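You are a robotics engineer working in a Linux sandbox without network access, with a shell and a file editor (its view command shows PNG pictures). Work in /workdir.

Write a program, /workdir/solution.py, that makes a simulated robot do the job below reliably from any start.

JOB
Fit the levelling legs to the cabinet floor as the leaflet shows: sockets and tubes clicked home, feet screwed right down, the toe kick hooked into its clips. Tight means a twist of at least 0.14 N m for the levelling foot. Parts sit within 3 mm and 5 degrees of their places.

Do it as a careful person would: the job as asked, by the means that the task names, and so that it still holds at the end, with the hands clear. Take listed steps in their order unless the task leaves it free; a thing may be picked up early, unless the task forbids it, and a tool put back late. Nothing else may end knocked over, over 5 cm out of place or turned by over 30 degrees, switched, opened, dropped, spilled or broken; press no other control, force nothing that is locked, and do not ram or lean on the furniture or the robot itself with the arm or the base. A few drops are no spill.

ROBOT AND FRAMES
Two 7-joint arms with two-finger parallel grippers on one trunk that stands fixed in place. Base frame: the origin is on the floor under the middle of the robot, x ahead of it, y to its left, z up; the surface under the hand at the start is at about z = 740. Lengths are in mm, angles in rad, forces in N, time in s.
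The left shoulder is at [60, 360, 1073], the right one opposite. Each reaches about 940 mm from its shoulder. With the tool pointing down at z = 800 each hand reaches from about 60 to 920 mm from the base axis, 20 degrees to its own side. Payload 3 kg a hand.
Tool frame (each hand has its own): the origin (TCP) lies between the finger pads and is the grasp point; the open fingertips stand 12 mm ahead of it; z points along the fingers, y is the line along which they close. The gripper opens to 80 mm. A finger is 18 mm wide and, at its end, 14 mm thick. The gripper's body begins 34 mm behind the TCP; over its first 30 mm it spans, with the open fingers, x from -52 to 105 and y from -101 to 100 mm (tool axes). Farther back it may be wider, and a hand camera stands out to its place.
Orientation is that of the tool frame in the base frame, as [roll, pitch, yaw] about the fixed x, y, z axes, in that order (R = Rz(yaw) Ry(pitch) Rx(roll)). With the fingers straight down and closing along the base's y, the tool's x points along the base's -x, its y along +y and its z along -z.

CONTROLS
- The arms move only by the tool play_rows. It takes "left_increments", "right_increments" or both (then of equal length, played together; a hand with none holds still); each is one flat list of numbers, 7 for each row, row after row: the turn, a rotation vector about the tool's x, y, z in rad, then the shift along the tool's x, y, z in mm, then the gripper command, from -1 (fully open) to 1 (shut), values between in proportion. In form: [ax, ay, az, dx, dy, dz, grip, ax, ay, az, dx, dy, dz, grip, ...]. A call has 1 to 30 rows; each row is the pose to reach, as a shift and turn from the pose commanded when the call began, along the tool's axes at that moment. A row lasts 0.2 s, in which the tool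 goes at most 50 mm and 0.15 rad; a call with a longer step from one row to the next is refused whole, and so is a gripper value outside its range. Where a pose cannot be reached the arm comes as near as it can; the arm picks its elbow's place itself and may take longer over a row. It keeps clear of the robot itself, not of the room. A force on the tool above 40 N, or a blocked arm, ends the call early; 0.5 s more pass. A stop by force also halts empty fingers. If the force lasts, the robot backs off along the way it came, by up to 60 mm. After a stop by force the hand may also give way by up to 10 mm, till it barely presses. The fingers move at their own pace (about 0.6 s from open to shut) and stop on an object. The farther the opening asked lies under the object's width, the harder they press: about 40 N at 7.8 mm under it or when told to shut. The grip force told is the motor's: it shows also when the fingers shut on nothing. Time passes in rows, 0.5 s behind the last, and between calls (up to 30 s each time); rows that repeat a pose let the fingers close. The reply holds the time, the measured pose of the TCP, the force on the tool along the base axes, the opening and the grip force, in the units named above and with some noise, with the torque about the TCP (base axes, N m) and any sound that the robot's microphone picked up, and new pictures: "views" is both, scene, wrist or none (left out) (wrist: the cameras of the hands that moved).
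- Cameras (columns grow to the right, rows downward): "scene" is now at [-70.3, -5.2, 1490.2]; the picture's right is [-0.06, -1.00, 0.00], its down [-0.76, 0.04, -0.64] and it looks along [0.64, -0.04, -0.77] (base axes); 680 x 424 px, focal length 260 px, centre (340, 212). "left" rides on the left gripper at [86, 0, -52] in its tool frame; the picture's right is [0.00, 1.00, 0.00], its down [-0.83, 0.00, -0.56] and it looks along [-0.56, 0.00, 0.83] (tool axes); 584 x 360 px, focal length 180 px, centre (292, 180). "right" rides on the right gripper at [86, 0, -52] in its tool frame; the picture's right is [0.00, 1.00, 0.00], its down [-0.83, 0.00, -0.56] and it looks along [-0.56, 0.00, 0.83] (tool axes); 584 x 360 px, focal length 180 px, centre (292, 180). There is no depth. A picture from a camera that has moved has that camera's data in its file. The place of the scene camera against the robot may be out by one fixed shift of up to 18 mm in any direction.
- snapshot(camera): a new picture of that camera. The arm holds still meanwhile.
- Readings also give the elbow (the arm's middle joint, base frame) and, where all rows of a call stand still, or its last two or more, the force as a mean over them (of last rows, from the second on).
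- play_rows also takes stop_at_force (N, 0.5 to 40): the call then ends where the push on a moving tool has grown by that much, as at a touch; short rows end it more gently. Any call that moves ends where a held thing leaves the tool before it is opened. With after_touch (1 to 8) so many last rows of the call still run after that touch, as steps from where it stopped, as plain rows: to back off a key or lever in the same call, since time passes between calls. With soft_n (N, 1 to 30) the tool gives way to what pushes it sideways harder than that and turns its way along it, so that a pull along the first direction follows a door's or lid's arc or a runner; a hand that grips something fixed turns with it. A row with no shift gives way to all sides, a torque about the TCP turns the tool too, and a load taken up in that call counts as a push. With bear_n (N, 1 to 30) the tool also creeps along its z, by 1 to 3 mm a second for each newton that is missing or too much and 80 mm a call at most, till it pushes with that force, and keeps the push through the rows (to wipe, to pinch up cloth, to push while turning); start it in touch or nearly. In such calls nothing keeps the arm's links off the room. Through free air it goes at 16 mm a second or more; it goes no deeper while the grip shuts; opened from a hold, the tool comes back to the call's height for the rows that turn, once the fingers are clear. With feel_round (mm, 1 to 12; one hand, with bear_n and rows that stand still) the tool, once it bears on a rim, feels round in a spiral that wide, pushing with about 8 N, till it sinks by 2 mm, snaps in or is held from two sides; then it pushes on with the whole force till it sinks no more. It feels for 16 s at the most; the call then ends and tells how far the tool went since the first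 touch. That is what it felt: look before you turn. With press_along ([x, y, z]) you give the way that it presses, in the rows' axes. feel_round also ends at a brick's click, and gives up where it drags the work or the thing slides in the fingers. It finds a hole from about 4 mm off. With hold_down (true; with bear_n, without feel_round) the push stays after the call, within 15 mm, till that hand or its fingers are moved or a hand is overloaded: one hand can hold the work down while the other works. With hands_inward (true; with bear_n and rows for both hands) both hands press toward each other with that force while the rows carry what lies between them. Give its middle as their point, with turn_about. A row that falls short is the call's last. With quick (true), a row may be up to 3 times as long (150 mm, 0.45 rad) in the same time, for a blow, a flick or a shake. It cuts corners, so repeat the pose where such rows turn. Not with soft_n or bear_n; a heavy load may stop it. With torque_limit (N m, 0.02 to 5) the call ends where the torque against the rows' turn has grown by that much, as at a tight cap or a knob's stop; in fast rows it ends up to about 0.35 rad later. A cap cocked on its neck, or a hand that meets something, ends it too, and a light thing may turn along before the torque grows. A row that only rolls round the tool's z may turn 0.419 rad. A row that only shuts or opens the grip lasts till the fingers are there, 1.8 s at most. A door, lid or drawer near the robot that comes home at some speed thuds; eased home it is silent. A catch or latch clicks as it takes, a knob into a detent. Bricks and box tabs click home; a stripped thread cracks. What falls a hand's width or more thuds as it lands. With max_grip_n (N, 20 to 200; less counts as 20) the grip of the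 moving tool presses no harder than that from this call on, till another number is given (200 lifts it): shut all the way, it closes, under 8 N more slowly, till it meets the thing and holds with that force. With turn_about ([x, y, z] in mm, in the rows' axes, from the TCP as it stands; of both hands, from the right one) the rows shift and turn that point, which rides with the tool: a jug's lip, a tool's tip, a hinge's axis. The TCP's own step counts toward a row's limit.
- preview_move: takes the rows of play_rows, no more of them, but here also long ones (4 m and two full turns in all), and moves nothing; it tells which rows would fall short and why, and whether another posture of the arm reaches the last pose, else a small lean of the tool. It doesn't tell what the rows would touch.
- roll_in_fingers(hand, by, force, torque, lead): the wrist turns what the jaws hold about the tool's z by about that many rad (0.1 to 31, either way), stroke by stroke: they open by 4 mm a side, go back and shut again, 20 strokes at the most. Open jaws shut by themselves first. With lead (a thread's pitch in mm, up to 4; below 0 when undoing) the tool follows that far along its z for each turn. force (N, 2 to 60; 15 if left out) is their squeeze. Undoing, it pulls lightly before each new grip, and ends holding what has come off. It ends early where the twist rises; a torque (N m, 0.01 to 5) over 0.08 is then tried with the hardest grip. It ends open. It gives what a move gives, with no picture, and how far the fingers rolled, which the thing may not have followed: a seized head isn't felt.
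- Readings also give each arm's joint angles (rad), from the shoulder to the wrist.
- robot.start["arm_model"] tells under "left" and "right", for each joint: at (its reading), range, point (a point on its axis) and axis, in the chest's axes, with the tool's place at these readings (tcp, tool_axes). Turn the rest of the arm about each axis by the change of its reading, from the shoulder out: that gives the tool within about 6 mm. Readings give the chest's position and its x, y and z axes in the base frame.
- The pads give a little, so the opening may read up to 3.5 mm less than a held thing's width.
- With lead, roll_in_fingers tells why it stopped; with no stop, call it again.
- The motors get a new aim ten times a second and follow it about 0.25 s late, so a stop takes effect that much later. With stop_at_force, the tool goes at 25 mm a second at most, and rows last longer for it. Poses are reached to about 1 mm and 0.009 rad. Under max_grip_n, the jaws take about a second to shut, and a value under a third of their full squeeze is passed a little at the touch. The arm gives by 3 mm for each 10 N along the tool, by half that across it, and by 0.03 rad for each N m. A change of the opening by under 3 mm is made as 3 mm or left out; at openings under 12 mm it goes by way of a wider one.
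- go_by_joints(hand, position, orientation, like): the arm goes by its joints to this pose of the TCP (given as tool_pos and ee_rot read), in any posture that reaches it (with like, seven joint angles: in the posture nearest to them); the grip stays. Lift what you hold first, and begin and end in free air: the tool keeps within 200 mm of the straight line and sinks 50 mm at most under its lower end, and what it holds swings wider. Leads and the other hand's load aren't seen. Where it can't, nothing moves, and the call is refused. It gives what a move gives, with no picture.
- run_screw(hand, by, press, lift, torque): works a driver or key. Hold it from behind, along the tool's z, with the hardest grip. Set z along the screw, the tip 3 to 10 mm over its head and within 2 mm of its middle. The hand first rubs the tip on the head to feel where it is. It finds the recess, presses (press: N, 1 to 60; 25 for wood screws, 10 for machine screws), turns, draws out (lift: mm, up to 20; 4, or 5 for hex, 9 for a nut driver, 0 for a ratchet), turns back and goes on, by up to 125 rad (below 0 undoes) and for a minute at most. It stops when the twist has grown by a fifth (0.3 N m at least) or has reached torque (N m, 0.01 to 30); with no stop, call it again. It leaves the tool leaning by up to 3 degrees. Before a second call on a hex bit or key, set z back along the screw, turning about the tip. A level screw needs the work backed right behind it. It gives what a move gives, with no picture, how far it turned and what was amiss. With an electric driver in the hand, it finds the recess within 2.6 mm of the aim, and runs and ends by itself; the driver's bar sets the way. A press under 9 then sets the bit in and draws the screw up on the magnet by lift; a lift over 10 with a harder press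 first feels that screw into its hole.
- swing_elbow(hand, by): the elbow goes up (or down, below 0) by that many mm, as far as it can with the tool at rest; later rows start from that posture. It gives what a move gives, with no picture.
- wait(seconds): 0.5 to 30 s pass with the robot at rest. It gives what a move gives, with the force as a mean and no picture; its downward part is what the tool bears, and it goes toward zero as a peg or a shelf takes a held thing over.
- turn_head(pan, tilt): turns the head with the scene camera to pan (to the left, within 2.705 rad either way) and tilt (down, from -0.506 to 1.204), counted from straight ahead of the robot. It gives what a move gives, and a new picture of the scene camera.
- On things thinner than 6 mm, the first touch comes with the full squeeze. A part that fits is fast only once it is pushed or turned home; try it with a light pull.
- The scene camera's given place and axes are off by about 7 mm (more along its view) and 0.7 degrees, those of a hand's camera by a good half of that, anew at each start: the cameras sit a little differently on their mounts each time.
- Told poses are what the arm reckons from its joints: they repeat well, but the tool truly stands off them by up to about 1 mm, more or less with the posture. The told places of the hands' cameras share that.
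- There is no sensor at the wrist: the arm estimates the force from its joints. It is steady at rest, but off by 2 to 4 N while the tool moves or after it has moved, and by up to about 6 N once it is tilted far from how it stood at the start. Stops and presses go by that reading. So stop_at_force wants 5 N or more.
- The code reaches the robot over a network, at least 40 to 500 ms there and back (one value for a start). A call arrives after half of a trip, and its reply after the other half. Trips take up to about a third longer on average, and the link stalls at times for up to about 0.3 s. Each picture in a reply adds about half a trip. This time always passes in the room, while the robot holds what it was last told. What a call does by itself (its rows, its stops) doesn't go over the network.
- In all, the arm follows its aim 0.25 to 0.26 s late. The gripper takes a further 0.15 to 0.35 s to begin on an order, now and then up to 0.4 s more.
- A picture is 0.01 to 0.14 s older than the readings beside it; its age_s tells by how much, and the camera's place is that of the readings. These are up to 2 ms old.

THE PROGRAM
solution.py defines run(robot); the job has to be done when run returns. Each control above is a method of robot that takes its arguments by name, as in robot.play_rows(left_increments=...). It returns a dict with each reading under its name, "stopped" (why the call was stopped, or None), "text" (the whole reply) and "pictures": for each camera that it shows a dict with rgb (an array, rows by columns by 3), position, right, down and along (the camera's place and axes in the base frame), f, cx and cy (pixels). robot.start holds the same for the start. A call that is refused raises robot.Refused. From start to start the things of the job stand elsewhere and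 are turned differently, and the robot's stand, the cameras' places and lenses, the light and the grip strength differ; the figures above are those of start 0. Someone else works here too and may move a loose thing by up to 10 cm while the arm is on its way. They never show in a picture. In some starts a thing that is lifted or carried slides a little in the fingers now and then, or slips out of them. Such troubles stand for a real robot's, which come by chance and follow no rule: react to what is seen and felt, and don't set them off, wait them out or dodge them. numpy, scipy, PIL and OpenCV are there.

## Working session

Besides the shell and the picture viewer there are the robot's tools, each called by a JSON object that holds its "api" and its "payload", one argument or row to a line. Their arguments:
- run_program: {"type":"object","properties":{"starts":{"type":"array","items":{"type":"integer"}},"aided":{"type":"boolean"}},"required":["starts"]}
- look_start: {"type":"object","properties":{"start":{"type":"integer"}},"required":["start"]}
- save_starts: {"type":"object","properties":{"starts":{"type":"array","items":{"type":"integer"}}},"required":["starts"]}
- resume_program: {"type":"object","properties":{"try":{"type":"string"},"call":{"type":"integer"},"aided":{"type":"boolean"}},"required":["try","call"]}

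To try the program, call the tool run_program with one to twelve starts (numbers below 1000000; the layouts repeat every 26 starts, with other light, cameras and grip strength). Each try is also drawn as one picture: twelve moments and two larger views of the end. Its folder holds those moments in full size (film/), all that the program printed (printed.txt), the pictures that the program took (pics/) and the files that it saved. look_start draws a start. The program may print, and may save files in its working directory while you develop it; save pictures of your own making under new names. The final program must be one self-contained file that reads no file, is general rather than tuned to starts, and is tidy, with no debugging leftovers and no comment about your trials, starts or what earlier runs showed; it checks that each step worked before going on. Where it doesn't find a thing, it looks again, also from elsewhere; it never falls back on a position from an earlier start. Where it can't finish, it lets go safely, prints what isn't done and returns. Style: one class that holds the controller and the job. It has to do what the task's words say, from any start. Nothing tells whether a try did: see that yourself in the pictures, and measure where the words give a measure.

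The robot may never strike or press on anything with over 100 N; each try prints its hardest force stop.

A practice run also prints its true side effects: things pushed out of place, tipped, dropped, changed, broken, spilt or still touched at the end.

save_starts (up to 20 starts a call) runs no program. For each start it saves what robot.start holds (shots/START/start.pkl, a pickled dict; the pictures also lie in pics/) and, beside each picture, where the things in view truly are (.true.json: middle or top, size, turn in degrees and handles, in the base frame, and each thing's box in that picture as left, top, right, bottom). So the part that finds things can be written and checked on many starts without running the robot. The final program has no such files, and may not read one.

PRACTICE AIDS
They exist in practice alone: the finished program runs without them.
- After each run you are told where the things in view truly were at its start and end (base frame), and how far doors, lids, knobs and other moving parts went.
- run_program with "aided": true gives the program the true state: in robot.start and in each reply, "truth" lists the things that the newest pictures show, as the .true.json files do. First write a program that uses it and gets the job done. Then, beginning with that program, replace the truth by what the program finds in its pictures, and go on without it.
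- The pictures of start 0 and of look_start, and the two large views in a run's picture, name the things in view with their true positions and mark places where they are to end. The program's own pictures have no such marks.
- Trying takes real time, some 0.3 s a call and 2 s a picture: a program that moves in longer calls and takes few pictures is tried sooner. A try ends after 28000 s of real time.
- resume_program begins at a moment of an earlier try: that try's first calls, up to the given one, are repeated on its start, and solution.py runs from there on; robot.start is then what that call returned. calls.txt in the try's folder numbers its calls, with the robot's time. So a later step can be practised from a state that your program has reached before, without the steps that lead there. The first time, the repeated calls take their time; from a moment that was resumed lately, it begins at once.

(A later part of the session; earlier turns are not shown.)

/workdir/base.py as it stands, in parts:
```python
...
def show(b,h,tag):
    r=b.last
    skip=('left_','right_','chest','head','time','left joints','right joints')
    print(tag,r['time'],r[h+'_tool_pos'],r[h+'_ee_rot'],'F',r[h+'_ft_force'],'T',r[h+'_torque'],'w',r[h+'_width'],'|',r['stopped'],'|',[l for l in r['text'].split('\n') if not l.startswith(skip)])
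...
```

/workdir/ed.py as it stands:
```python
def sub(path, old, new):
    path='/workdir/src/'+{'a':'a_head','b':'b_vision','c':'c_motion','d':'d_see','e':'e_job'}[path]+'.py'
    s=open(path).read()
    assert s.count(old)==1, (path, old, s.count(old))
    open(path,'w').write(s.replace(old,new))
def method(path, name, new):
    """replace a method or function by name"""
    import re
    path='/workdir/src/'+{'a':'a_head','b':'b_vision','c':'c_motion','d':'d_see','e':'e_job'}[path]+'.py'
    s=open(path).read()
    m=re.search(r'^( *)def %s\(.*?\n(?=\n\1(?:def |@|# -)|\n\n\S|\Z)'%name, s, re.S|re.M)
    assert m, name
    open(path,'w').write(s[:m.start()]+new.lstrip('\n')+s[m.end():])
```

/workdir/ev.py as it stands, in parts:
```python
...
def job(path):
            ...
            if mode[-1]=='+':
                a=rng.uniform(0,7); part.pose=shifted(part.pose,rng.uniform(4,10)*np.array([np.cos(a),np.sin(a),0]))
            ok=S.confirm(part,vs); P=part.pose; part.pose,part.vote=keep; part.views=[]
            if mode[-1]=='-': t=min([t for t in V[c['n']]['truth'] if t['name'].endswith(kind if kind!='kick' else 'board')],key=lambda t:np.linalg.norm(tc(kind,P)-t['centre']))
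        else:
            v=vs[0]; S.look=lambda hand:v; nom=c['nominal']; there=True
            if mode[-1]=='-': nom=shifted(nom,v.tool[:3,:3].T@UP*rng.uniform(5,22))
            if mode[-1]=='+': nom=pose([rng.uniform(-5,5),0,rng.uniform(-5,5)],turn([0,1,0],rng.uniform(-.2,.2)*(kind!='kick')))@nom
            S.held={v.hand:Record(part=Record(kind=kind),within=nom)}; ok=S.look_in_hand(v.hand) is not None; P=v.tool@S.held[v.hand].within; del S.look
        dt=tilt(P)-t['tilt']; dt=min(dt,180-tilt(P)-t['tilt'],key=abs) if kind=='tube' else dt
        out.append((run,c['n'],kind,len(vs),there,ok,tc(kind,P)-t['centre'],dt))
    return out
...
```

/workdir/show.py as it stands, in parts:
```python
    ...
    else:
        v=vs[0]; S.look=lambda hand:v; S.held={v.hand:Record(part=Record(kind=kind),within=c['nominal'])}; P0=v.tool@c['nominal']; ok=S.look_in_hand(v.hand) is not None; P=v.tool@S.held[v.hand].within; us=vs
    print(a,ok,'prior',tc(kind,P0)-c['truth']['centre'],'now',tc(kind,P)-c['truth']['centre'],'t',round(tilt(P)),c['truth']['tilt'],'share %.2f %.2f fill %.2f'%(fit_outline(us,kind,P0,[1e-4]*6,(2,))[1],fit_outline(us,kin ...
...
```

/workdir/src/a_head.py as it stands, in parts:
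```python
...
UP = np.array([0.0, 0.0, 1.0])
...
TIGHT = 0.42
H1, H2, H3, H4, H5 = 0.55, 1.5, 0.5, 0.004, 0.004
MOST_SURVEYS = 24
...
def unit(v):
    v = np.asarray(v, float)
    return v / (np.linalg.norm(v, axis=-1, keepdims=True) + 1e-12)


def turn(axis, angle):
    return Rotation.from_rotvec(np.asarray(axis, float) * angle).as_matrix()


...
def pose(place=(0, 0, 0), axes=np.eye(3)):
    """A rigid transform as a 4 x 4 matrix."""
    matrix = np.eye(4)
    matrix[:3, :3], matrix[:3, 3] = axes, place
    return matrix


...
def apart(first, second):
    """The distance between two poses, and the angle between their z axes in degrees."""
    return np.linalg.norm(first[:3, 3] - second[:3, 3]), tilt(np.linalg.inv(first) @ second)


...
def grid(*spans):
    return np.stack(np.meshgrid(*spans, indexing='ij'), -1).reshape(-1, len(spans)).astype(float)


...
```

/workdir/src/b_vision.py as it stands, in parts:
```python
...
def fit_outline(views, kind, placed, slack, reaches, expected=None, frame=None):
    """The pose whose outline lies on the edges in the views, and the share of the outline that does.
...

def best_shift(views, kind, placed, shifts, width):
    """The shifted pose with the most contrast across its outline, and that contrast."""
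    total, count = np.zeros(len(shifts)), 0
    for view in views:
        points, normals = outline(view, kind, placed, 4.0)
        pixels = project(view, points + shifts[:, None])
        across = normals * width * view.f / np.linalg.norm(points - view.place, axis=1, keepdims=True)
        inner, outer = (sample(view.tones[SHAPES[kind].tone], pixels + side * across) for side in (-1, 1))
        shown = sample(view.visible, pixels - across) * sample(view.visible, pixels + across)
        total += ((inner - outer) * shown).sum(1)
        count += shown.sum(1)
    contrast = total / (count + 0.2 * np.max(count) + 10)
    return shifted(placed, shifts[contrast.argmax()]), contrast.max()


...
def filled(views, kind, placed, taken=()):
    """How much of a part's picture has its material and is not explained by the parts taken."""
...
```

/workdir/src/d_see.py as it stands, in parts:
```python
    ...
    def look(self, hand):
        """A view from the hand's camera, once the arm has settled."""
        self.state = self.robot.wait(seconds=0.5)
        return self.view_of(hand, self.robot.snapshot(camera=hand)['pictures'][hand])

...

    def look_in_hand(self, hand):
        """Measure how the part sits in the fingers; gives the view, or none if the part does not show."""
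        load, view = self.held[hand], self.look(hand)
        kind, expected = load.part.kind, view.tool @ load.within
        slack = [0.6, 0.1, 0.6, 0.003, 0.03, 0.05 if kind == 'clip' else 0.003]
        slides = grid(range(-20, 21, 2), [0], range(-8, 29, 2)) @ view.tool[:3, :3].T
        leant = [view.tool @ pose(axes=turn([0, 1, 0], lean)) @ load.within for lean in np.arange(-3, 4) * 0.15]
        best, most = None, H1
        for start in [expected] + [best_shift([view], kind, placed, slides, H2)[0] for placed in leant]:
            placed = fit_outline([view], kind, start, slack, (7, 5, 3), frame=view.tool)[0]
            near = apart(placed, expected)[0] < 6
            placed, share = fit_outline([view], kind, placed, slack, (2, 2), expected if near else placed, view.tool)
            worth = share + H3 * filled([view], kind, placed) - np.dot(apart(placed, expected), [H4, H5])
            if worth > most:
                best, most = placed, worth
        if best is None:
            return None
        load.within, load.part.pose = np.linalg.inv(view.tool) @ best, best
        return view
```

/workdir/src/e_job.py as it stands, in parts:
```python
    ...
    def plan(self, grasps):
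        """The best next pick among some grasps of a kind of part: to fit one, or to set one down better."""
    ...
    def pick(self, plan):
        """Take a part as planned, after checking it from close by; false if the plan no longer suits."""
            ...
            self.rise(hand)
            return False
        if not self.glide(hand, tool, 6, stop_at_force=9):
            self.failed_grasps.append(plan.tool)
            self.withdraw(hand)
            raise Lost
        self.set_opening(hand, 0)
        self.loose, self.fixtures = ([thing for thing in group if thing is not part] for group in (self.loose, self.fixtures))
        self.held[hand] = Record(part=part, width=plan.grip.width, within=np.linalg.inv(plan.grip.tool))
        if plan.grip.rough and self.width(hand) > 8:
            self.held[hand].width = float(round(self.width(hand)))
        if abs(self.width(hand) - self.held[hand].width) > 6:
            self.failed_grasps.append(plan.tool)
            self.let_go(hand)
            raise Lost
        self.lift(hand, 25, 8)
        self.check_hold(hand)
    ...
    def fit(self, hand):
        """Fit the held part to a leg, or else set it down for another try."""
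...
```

View /workdir/tmp/o.png

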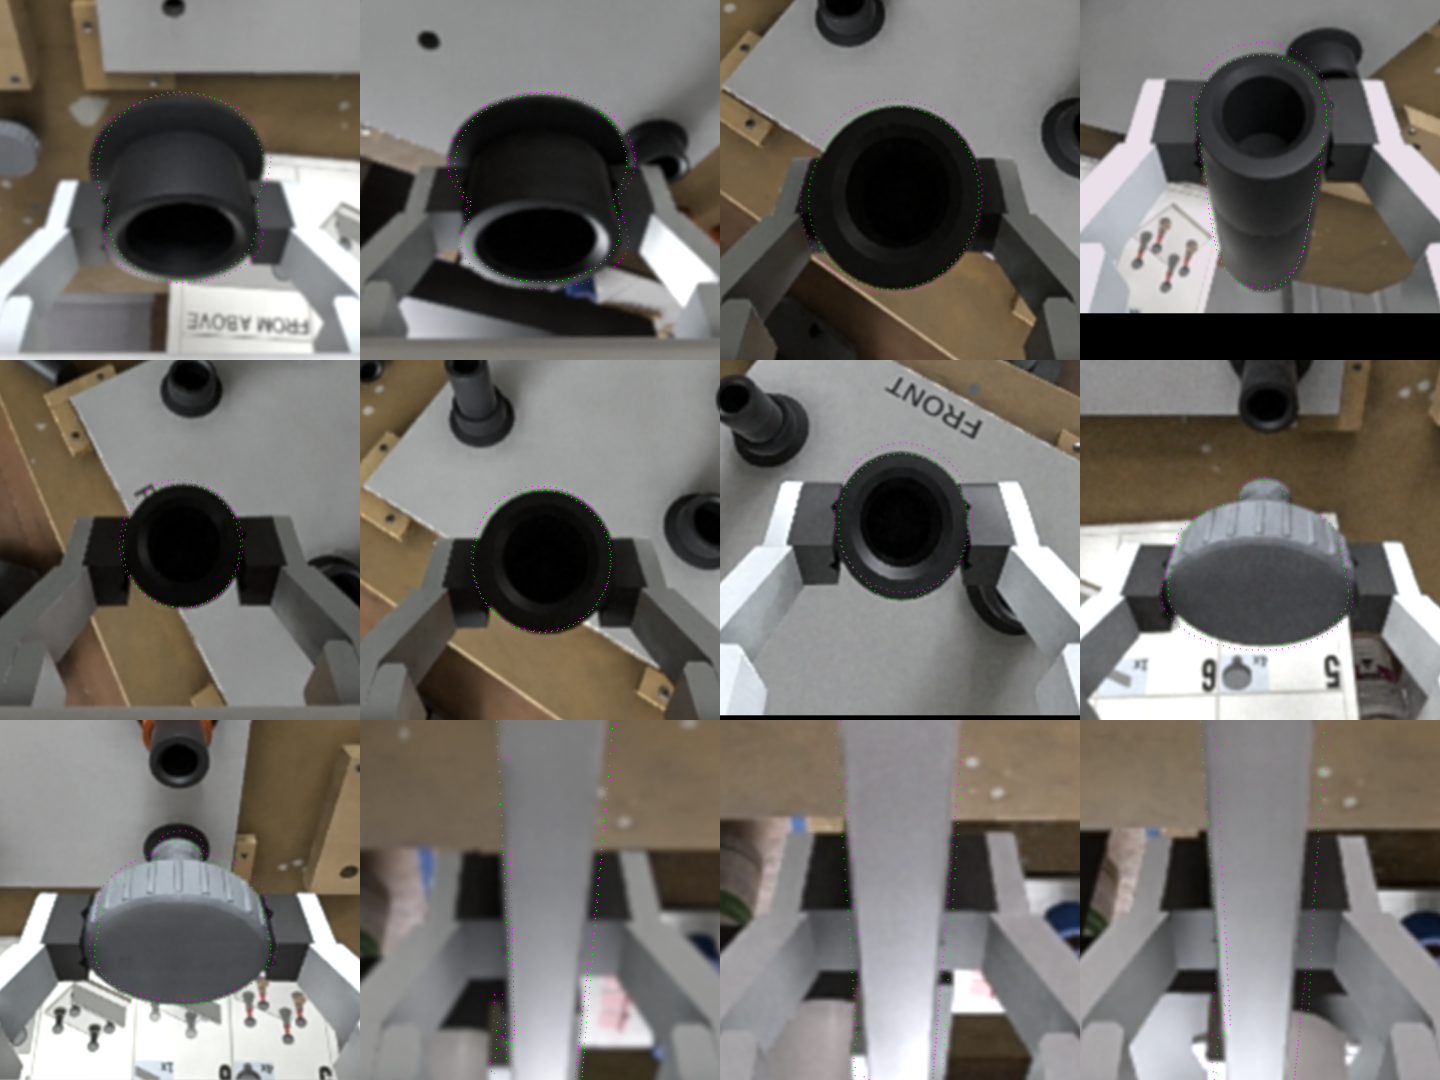

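```bash
cd /workdir && python3 - <<'E'
from ed import *
method('d','look_in_hand','''
    def look_in_hand(self, hand):
        """Measure how the part sits in the fingers; gives the view, or none if the part does not show.

        It may sit a little off, or it may have slid down, as the hand stands now or stood at the pick.
        """
        load, view = self.held[hand], self.look(hand)
        kind, expected = load.part.kind, view.tool @ load.within
        fits = [(fit_held(view, kind, expected, 0.6, slips), 0.0)]
        for down in (-UP, view.tool[:3, :3] @ load.down):
            down = unit(down - view.tool[:3, 1] * (down @ view.tool[:3, 1]))
            slid = best_shift([view], kind, expected, np.outer(np.arange(5, 31), down), H2)[0]
            fits.append((fit_held(view, kind, slid, 0.6, slips), H4))
        (best, worth), _ = max(fits, key=lambda fit: fit[0][1] + H3 * filled([view], kind, fit[0][0]) - fit[1])
        if worth < H1:
            return None
        load.within, load.part.pose = np.linalg.inv(view.tool) @ best, best
        return view
'''.replace(', 0.6, slips',''))
sub('b','''def best_shift(''','''def fit_held(view, kind, expected):
    """Like fit_outline for a part in the fingers, which may have shifted or pivoted a little between the pads."""
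    slack, fits = [0.6, 0.1, 0.6, 0.003, 0.03, 0.05 if kind == 'clip' else 0.003], []
    for x, z, lean in sorted(grid([-6, 0, 6], [-6, 0, 6], [-0.3, 0, 0.3]), key=lambda slip: abs(slip) @ [1, 1, 25]):
        placed = view.tool @ pose([x, 0, z], turn([0, 1, 0], lean)) @ np.linalg.inv(view.tool) @ expected
        placed = fit_outline([view], kind, placed, slack, (7, 5, 3), frame=view.tool)[0]
        placed, share = fit_outline([view], kind, placed, slack, (2, 2), expected, view.tool)
        fits.append((placed, share - np.dot(apart(placed, expected), [0.015, 0.004])))
        if fits[-1][1] > 0.65:
            break
    return max(fits, key=lambda fit: fit[1])


def best_shift(''')
sub('a','H1, H2, H3, H4, H5 = 0.55, 1.5, 0.5, 0.004, 0.004','H1, H2, H3, H4 = 0.3, 1.5, 1.0, 0.15')
sub('e',"within=np.linalg.inv(plan.grip.tool))","within=np.linalg.inv(plan.grip.tool),\n                                 down=-tool[2, :3])")
s=open('ev.py').read()
s=s.replace("within=nom)}","within=nom,down=np.array([0,0,1.]))}")
open('ev.py','w').write(s)
s=open('show.py').read()
s=s.replace("within=c['nominal'])}","within=c['nominal'],down=np.array([0,0,1.]))}")
open('show.py','w').write(s)
E
ONLY=018 python3 ev.py hand;  ONLY=018 python3 ev.py hand-
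```

```text
socket 1 n 65 rejected [] false [] rms 1.30 dt 1.1 big ['19:106 6/4']
tube 1 n 114 rejected [('4', 220)] false [] rms 3.24 dt 2.1 big ['17:197 4/0', '21:295 14/-10', '21:336 3/2', '22:259 27/-12', '24:247 3/6', '4:414 4/-2']
clip 1 n 26 rejected [] false [] rms 0.94 dt 0.7 big []
foot 1 n 62 rejected [] false [] rms 1.31 dt 1.2 big []
kick 1 n 11 rejected [] false [] rms 1.78 dt 0.6 big []
41s
socket 1 n 65 rejected [] false [] rms 5.47 dt 0.8 big ['17:62 5/-1', '17:64 42/-2', '19:197 4/0']
tube 1 n 114 rejected [('22', 259)] false [] rms 5.16 dt 1.7 big ['15:307 4/-1', '16:300 9/1', '16:588 6/0', '17:214 4/0', '17:286 38/-3', '17:313 4/-1', '17:397 4/-1', '19:266 4/-0']
clip 1 n 26 rejected [] false [] rms 1.65 dt 0.7 big ['21:398 5/1']
foot 1 n 62 rejected [('19', 532), ('19', 577), ('21', 455), ('24', 661), ('24', 711), ('3', 474)] false [] rms 3.77 dt 1.9 big ['17:714 3/4', '18:510 19/7', '20:540 15/1', '23:640 4/1', '24:555 6/7', '3:542 4/3', '4:592 4/1']
kick 1 n 11 rejected [] false [] rms 6.57 dt 2.7 big ['17:785 11/6', '21:547 4/1', '22:573 11/6', '24:759 5/2', '4:692 12/0']
51s
```

```bash
cd /workdir && wc -l src/* && cat build.sh && cat src/a_head*
```

```text
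  327 src/a_head.py
  294 src/b_vision.py
  231 src/c_motion.py
  255 src/d_see.py
  504 src/e_job.py
 1611 total
#!/bin/bash
# build.sh [final | dev [state.pkl]]
cd /workdir
cat src/a_head.py src/b_vision.py src/c_motion.py src/d_see.py src/e_job.py > solution.py
if [ "$1" = dev ]; then
  cat hook.py >> solution.py
  if [ -n "$2" ]; then python3 -c "
import sys,base64,zlib,re
p=sys.argv[1]; print('RESUME = (%d, %r)'%(int(re.search(r'state_(\d+)',p).group(1)),base64.b64encode(zlib.compress(open(p,'rb').read())).decode()))" $2 >> solution.py; fi
fi
python3 -m py_compile solution.py && wc -l solution.py
"""Fit the levelling legs and the toe kick to a cabinet floor, in the order of the leaflet.

The hand cameras are calibrated on the floor panel, the parts are found by fitting their
outlines, and every grasp is planned against a model of the bench. Lengths are in mm.
"""
from contextlib import suppress
from functools import cache
from itertools import product
from types import SimpleNamespace as Record

import cv2
import numpy as np
from scipy.optimize import least_squares
from scipy.spatial.transform import Rotation

HANDS = ('left', 'right')
SIDE = {'left': 1, 'right': -1}
OTHER = {'left': 'right', 'right': 'left'}
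UP = np.array([0.0, 0.0, 1.0])
FINGERS_DOWN = np.diag([-1.0, 1.0, -1.0])
CAMERA_AT = np.array([86.0, 0.0, -52.0])
CAMERA_LOOKS = np.array([-0.563, 0.0, 0.826])

BENCH_Z = 740.0
PANEL_HALF = np.array([140.0, 150.0])
PANEL_THICKNESS = 18.0
CLEAR_Z = 880.0
BACK_OFF = 45.0
LOOK_RISE = 60.0
PICK_COST = 20.0
TIGHT = 0.42
H1, H2, H3, H4 = 0.3, 1.5, 1.0, 0.15
MOST_SURVEYS = 24
HOLES = np.array([[90.0, -100, 0], [90, 100, 0], [-40, -100, 0], [-40, 100, 0]])
HOLE_RADIUS = 7.2
KICK_SEAT = np.array([-87.5, 0.0, 0.0])
POCKET = np.array([33.0, 0.0, 3.0])
NEEDED = {'socket': 4, 'tube': 4, 'clip': 2, 'foot': 4}


class Lost(Exception):
    """A part is not where it was thought to be; the arguments are views of the place."""


class Unfinished(Exception):
    """The job cannot be carried on."""


def rod(radius, low, high, x=0.0):
    """An upright cylinder as a solid: middle, half sizes and radius."""
    return [x, 0, (low + high) / 2, 0, 0, (high - low) / 2, radius]


def slab(xs, ys, zs):
    """A box as a solid: middle, half sizes and radius."""
    spans = np.array([xs, ys, zs], float)
    return [*spans.mean(1), *np.ptp(spans, axis=1) / 2, 0]


# A part's z points up once it is fitted, and a clip's x points to its pocket. Rests are the tilts
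# in degrees at which a part lies still, each with the number of picks it then takes to fit it.
# Holds are rods that the fingers may close on, at certain heights and turns. Entry, rest and home
# are heights of the part over the panel: as it meets its seat, slid in lightly, and finished.
SHAPES = {
    'socket': Record(tone='black', solids=[rod(7, -20.5, -7.5), rod(29, -7.5, -4.5), rod(21.25, -4.5, 20.5)],
                     rests={0: 1, 30: 2, 107: 3, 180: 4},
                     holds=[(rod(21.25, -1.5, 20.5), (11, 14, 17), [0]), (rod(7, -20.5, -7.5), (-22,), [0])],
                     entry=20.5, rest=9.0, home=7.5),
    'tube': Record(tone='black', solids=[rod(15, -36, 36)],
                   rests={0: 1, 90: 2, 180: 3},
                   holds=[(rod(15, -36, 36), (24, 12, 0, -12, -24), [0])],
                   entry=64.0, rest=44.0, home=42.0),
    'clip': Record(tone='orange', solids=[rod(19.7, -9, 9), slab((15, 26), (-9.5, 9.5), (-9, 9)),
                                          slab((25.5, 40.3), (-16, 16), (-9, 9))],
                   rests={0: 1},
                   holds=[(rod(30, -9, 9, 10.3), (6, 10), [90, 270]),
                          (rod(19.7, -9, 9), (6, 10), [0, 15, 30, 150, 165, 180, 195, 210, 330, 345])],
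                   entry=87.0, rest=37.0, home=37.0),
    'foot': Record(tone='grey', solids=[rod(8, -20, 2), rod(13, 2, 7), rod(24.25, 7, 20)],
                   rests={0: 1, 59: 2, 90: 3, 180: 4},
                   holds=[(rod(24.25, 7, 20), (10, 14, 18), [0]), (rod(8, -20, 2), (-13,), [0])],
                   entry=98.0, rest=84.0, home=76.0),
    'kick': Record(tone='plain', solids=[slab((-150, 150), (-6, 6), (-46, 46)),
                                         *[slab((x - 12, x + 12), (6, 16), (1, 9)) for x in (-100, 100)],
                                         *[slab((x - 10, x + 10), (13, 16), (-16, 1)) for x in (-100, 100)]],
                   rests={0: 1}, entry=62.0, rest=46.0, home=46.0),
    'panel': Record(tone='plain', solids=[slab((-140, 140), (-150, 150), (-18, 0))]),
    'rack': Record(tone='wood', solids=[slab((-75, 75), (-75, 75), (-1, 0))],
                   bulk=[slab((-75, 75), (-75, 75), (-30, 0))]),
    'leaflet': Record(tone='white', solids=[slab((0, 320), (-211, 211), (-1, 0))],
                      bulk=[slab((-4, 330), (-215, 215), (-160, 3))]),
    'jig': Record(solids=[slab(sorted((80 * x, 157 * x)), sorted((90 * y, 167 * y)), (-18, -3))
                          for x in (-1, 1) for y in (-1, 1)]),
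    'holder': Record(solids=[slab((x - 11, x + 11), (-26, 26), (-52, -28)) for x in (-50, 50)]),
}


# ---------------------------------------------------------------------------- geometry

def unit(v):
    v = np.asarray(v, float)
    return v / (np.linalg.norm(v, axis=-1, keepdims=True) + 1e-12)


def turn(axis, angle):
    return Rotation.from_rotvec(np.asarray(axis, float) * angle).as_matrix()


def rotvec(matrix):
    return Rotation.from_matrix(matrix).as_rotvec()


def squared(axes):
    """The rotation matrix nearest to three given axes."""
    return Rotation.from_matrix(np.transpose(axes)).as_matrix()


def pose(place=(0, 0, 0), axes=np.eye(3)):
    """A rigid transform as a 4 x 4 matrix."""
    matrix = np.eye(4)
    matrix[:3, :3], matrix[:3, 3] = axes, place
    return matrix


OVER = pose(axes=turn([0, 1, 0], np.pi))
SPINS = np.array([pose(axes=turn(UP, spin)) for spin in np.arange(24) * np.pi / 12])


def apply(matrix, points):
    return np.asarray(points, float) @ matrix[:3, :3].T + matrix[:3, 3]


def carried(matrices, points):
    """The same points under each of several transforms."""
    matrices = matrices.astype(np.float32)
    return np.swapaxes(matrices[:, :3, :3] @ points.T.astype(np.float32) + matrices[:, :3, 3:], 1, 2)


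def shifted(matrix, by):
    moved = matrix.copy()
    moved[..., :3, 3] += by
    return moved


def apart(first, second):
    """The distance between two poses, and the angle between their z axes in degrees."""
    return np.linalg.norm(first[:3, 3] - second[:3, 3]), tilt(np.linalg.inv(first) @ second)


def heading(vector):
    return np.arctan2(vector[1], vector[0])


def tilt(matrix):
    """The angle of the z axis from upright, in degrees."""
    return np.degrees(np.arccos(np.clip(matrix[..., 2, 2], -1, 1)))


def tool_axes(yaw, pitch=0.0):
    """Fingers down with the camera looking toward yaw; pitch swings the fingers that way."""
    return turn(UP, yaw) @ turn([0, 1, 0], -pitch) @ FINGERS_DOWN


KICK_HOLDS = np.array([pose([-30, 0, 34], tool_axes(0)), pose([30, 0, 34], tool_axes(np.pi))])


def looking_at(target, distance, yaw=0.0, pitch=0.0):
    """The tool pose that puts a target in the middle of the hand's picture."""
    axes = tool_axes(yaw, pitch)
    return pose(target - axes @ (CAMERA_AT + distance * CAMERA_LOOKS), axes)


def circle(radius, z, count=40):
    angle = np.arange(count) * 2 * np.pi / count
    return np.column_stack([radius * np.cos(angle), radius * np.sin(angle), np.full(count, z)])


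def grid(*spans):
    return np.stack(np.meshgrid(*spans, indexing='ij'), -1).reshape(-1, len(spans)).astype(float)


def corners(solid):
    """Points whose convex hull is the solid."""
    if solid[6]:
        return np.vstack([circle(solid[6], -solid[5]), circle(solid[6], solid[5])]) + solid[:3]
    return grid([-1, 1], [-1, 1], [-1, 1]) * solid[3:6] + solid[:3]


@cache
def pieces(kind):
    return [corners(solid) for solid in SHAPES[kind].solids]


@cache
def bulk(kind):
    """The solids that a hand must keep out of."""
    return np.array(getattr(SHAPES[kind], 'bulk', SHAPES[kind].solids))


@cache
def bulk_corners(kind):
    return np.vstack([corners(solid) for solid in bulk(kind)])


def distance(solids, points):
    """The signed distance of points from the nearest of some solids."""
    gaps = np.full(points.shape[:-1], np.inf)
    for solid in solids:
        x, y, z = np.moveaxis(abs(points - solid[:3]) - solid[3:6], -1, 0)
        flat = np.hypot(np.maximum(x, 0), np.maximum(y, 0)) + np.minimum(np.maximum(x, y), 0) - solid[6]
        gaps = np.minimum(gaps, np.hypot(np.maximum(flat, 0), np.maximum(z, 0)) + np.minimum(np.maximum(flat, z), 0))
    return gaps


def levelled(placed):
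    """The same pose of a round part, turned about its axis till its y is level."""
    axis = placed[:3, 2]
    across = unit(np.cross(UP, axis)) if abs(axis[2]) < 0.9999 else unit(np.cross(axis, [1, 0, 0]))
    return pose(placed[:3, 3], np.column_stack([np.cross(across, axis), across, axis]))


def spun(placed):
    """The poses that a round part may as well be said to have."""
    return levelled(placed) @ SPINS


def mouths(tube):
    """The poses of a tube's open end and of its closed one, with z pointing outward."""
    return tube @ pose(36 * UP), tube @ OVER @ pose(36 * UP)


def resting(kind, degrees, yaw, place):
    """The pose of a part that lies on a place with its top tilted toward yaw."""
    axes = turn(UP, yaw) @ turn([0, 1, 0], np.radians(degrees))
    return pose(place - UP * (np.vstack(pieces(kind)) @ axes[2]).min(), axes)


def taper(low, high):
    """The corners of a tapering block between two rectangles (z, x span, y span)."""
    return np.vstack([grid(xs, ys, [z]) for z, xs, ys in (low, high)])


def finger_blocks(opening):
    """The fingers as convex blocks in the tool's frame."""
    face = opening / 2
    tip = taper((12, (-9, 9), (face, face + 14)), (-8, (-9, 9), (face, face + 15)))
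    shank = taper((-8, (-9, 9), (face + 2, face + 15)), (-34, (-12, 12), (face + 6, face + 31)))
    return [block * [1, side, 1] for block in (tip, shank) for side in (1, -1)]


BODY_BLOCKS = [
    taper((-34, (-21, 21), (-100, 100)), (-100, (-32, 32), (-102, 102))),
    taper((-42, (-53, -30), (-17, 17)), (-85, (-53, -30), (-17, 17))),
    taper((-44, (88, 99), (-22, 22)), (-86, (72, 116), (-22, 22))),
    taper((-64, (26, 76), (-15, 15)), (-100, (30, 90), (-15, 15))),
    taper((-100, (-44, 44), (-44, 44)), (-200, (-46, 46), (-46, 46))),
]


def skin(block, spacing):
    """Points over the surface of a block of eight corners."""
    cube = block.reshape(2, 2, 2, 3)
    lengths = [np.linalg.norm(np.diff(cube, axis=k), axis=-1).max() for k in range(3)]
    shares = grid(*[np.linspace(0, 1, int(np.ceil(length / spacing)) + 1) for length in lengths])
    shares = shares[((shares == 0) | (shares == 1)).any(1)]
    return np.einsum('ni,nj,nk,ijkl->nl', *[np.column_stack([1 - s, s]) for s in shares.T], cube)


@cache
def skin_of(kind):
    """Points over a thing in its own frame."""
    return np.vstack([piece if len(piece) > 8 else skin(piece, 15) for piece in pieces(kind)])


@cache
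def hand_points(opening):
    """Points over the hand in the tool's frame."""
    spacings = [7] * 4 + [15, 17, 15, 17, 30]
    return np.vstack([skin(block, step) for block, step in zip(finger_blocks(opening) + BODY_BLOCKS, spacings)])


def rests_for(kind, tool, width):
    """The ways to leave a part that is held so, the best first."""
    points, found = apply(tool, hand_points(width + 6)), []
    for (rest, picks), side in product(SHAPES[kind].rests.items(), (1, -1)):
        lying = resting(kind, side * rest, 0, np.zeros(3))
        lean = 180 - tilt(lying @ tool)
        if lean < 66 and apply(lying, points)[:, 2].min() > 4 and (side > 0 or rest % 180):
            found.append(Record(pose=lying, picks=picks, cost=PICK_COST * picks + (lean / 40) ** 2))
    return sorted(found, key=lambda rest: rest.cost)


@cache
def grips(kind):
    """The ways to hold a part: the tool in its frame, the rests it can be left in, and the picks still to come."""
    found = []
    holds = [(np.array(solid), *way) for solid, heights, spins in SHAPES[kind].holds for way in product(heights, spins)]
    for (solid, height, spin), slant, back in product(holds, range(-170, 181, 10), (0, 4, 7)):
        axes = tool_axes(np.radians(spin), np.radians(slant))
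        tool, width = pose([solid[0], 0, height] - back * axes[:, 2], axes), 2 * solid[6]
        line = apply(np.linalg.inv(tool), solid[:3] + np.outer(np.arange(0.5 - solid[5], solid[5]), UP))
        contact = ((abs(line[:, 0]) < 8) & (abs(line[:, 2] - 2) < 9)).sum()
        rubs = distance(bulk(kind), apply(tool, hand_points(width + 6))).min() < 1.2
        rests = [] if contact < 9 or rubs or (back and slant % 180 == 0) else rests_for(kind, tool, width)
        if rests:
            found.append(Record(tool=tool, width=width, rests=rests, cost=max(0, 16 - contact) / 4 + 100 / width,
                                picks=0 if slant == 0 and height >= 10 else rests[0].picks, rough=False))
    return found


def rough_grips(kind, placed):
    """Pinches of any sort on a part as it lies, for one that is too hemmed in for a proper grip."""
    inside = grid(*[np.arange(-42, 43, 2)] * 3)
    inside, found = inside[distance(bulk(kind), inside) < 0], []
    yaws = heading(placed[:3, 0 if kind == 'clip' else 2]) + np.arange(24) * np.pi / 12
    for yaw, pitch in product(yaws, np.radians(range(-40, 41, 10))):
        middle = np.linalg.inv(placed) @ pose(apply(placed, inside.mean(0)), tool_axes(yaw, pitch))
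        points = apply(np.linalg.inv(middle), inside)
        for ahead, higher in product((-12, -6, 0, 6, 12), (4, 7, 10, 13)):
            shift = tool_axes(yaw, pitch).T @ (ahead * turn(UP, yaw)[:, 0] + higher * UP)
            x, y, z = (points - shift).T
            swept, padded = y[(abs(x) < 11) & (z < 14)], y[(abs(x) < 7) & (abs(z - 1) < 8)]
            if len(padded) > 300 and np.ptp(swept) - np.ptp(padded) < 4 and np.ptp(swept) < 69:
                tool = middle @ pose(shift + [0, (swept.min() + swept.max()) / 2, 0])
                found.append(Record(tool=tool, width=4.0 * round(np.ptp(swept) / 4 + 0.8), rough=True,
                                    cost=1000 / len(padded) + abs(x.mean()) / 4))
    return found
```

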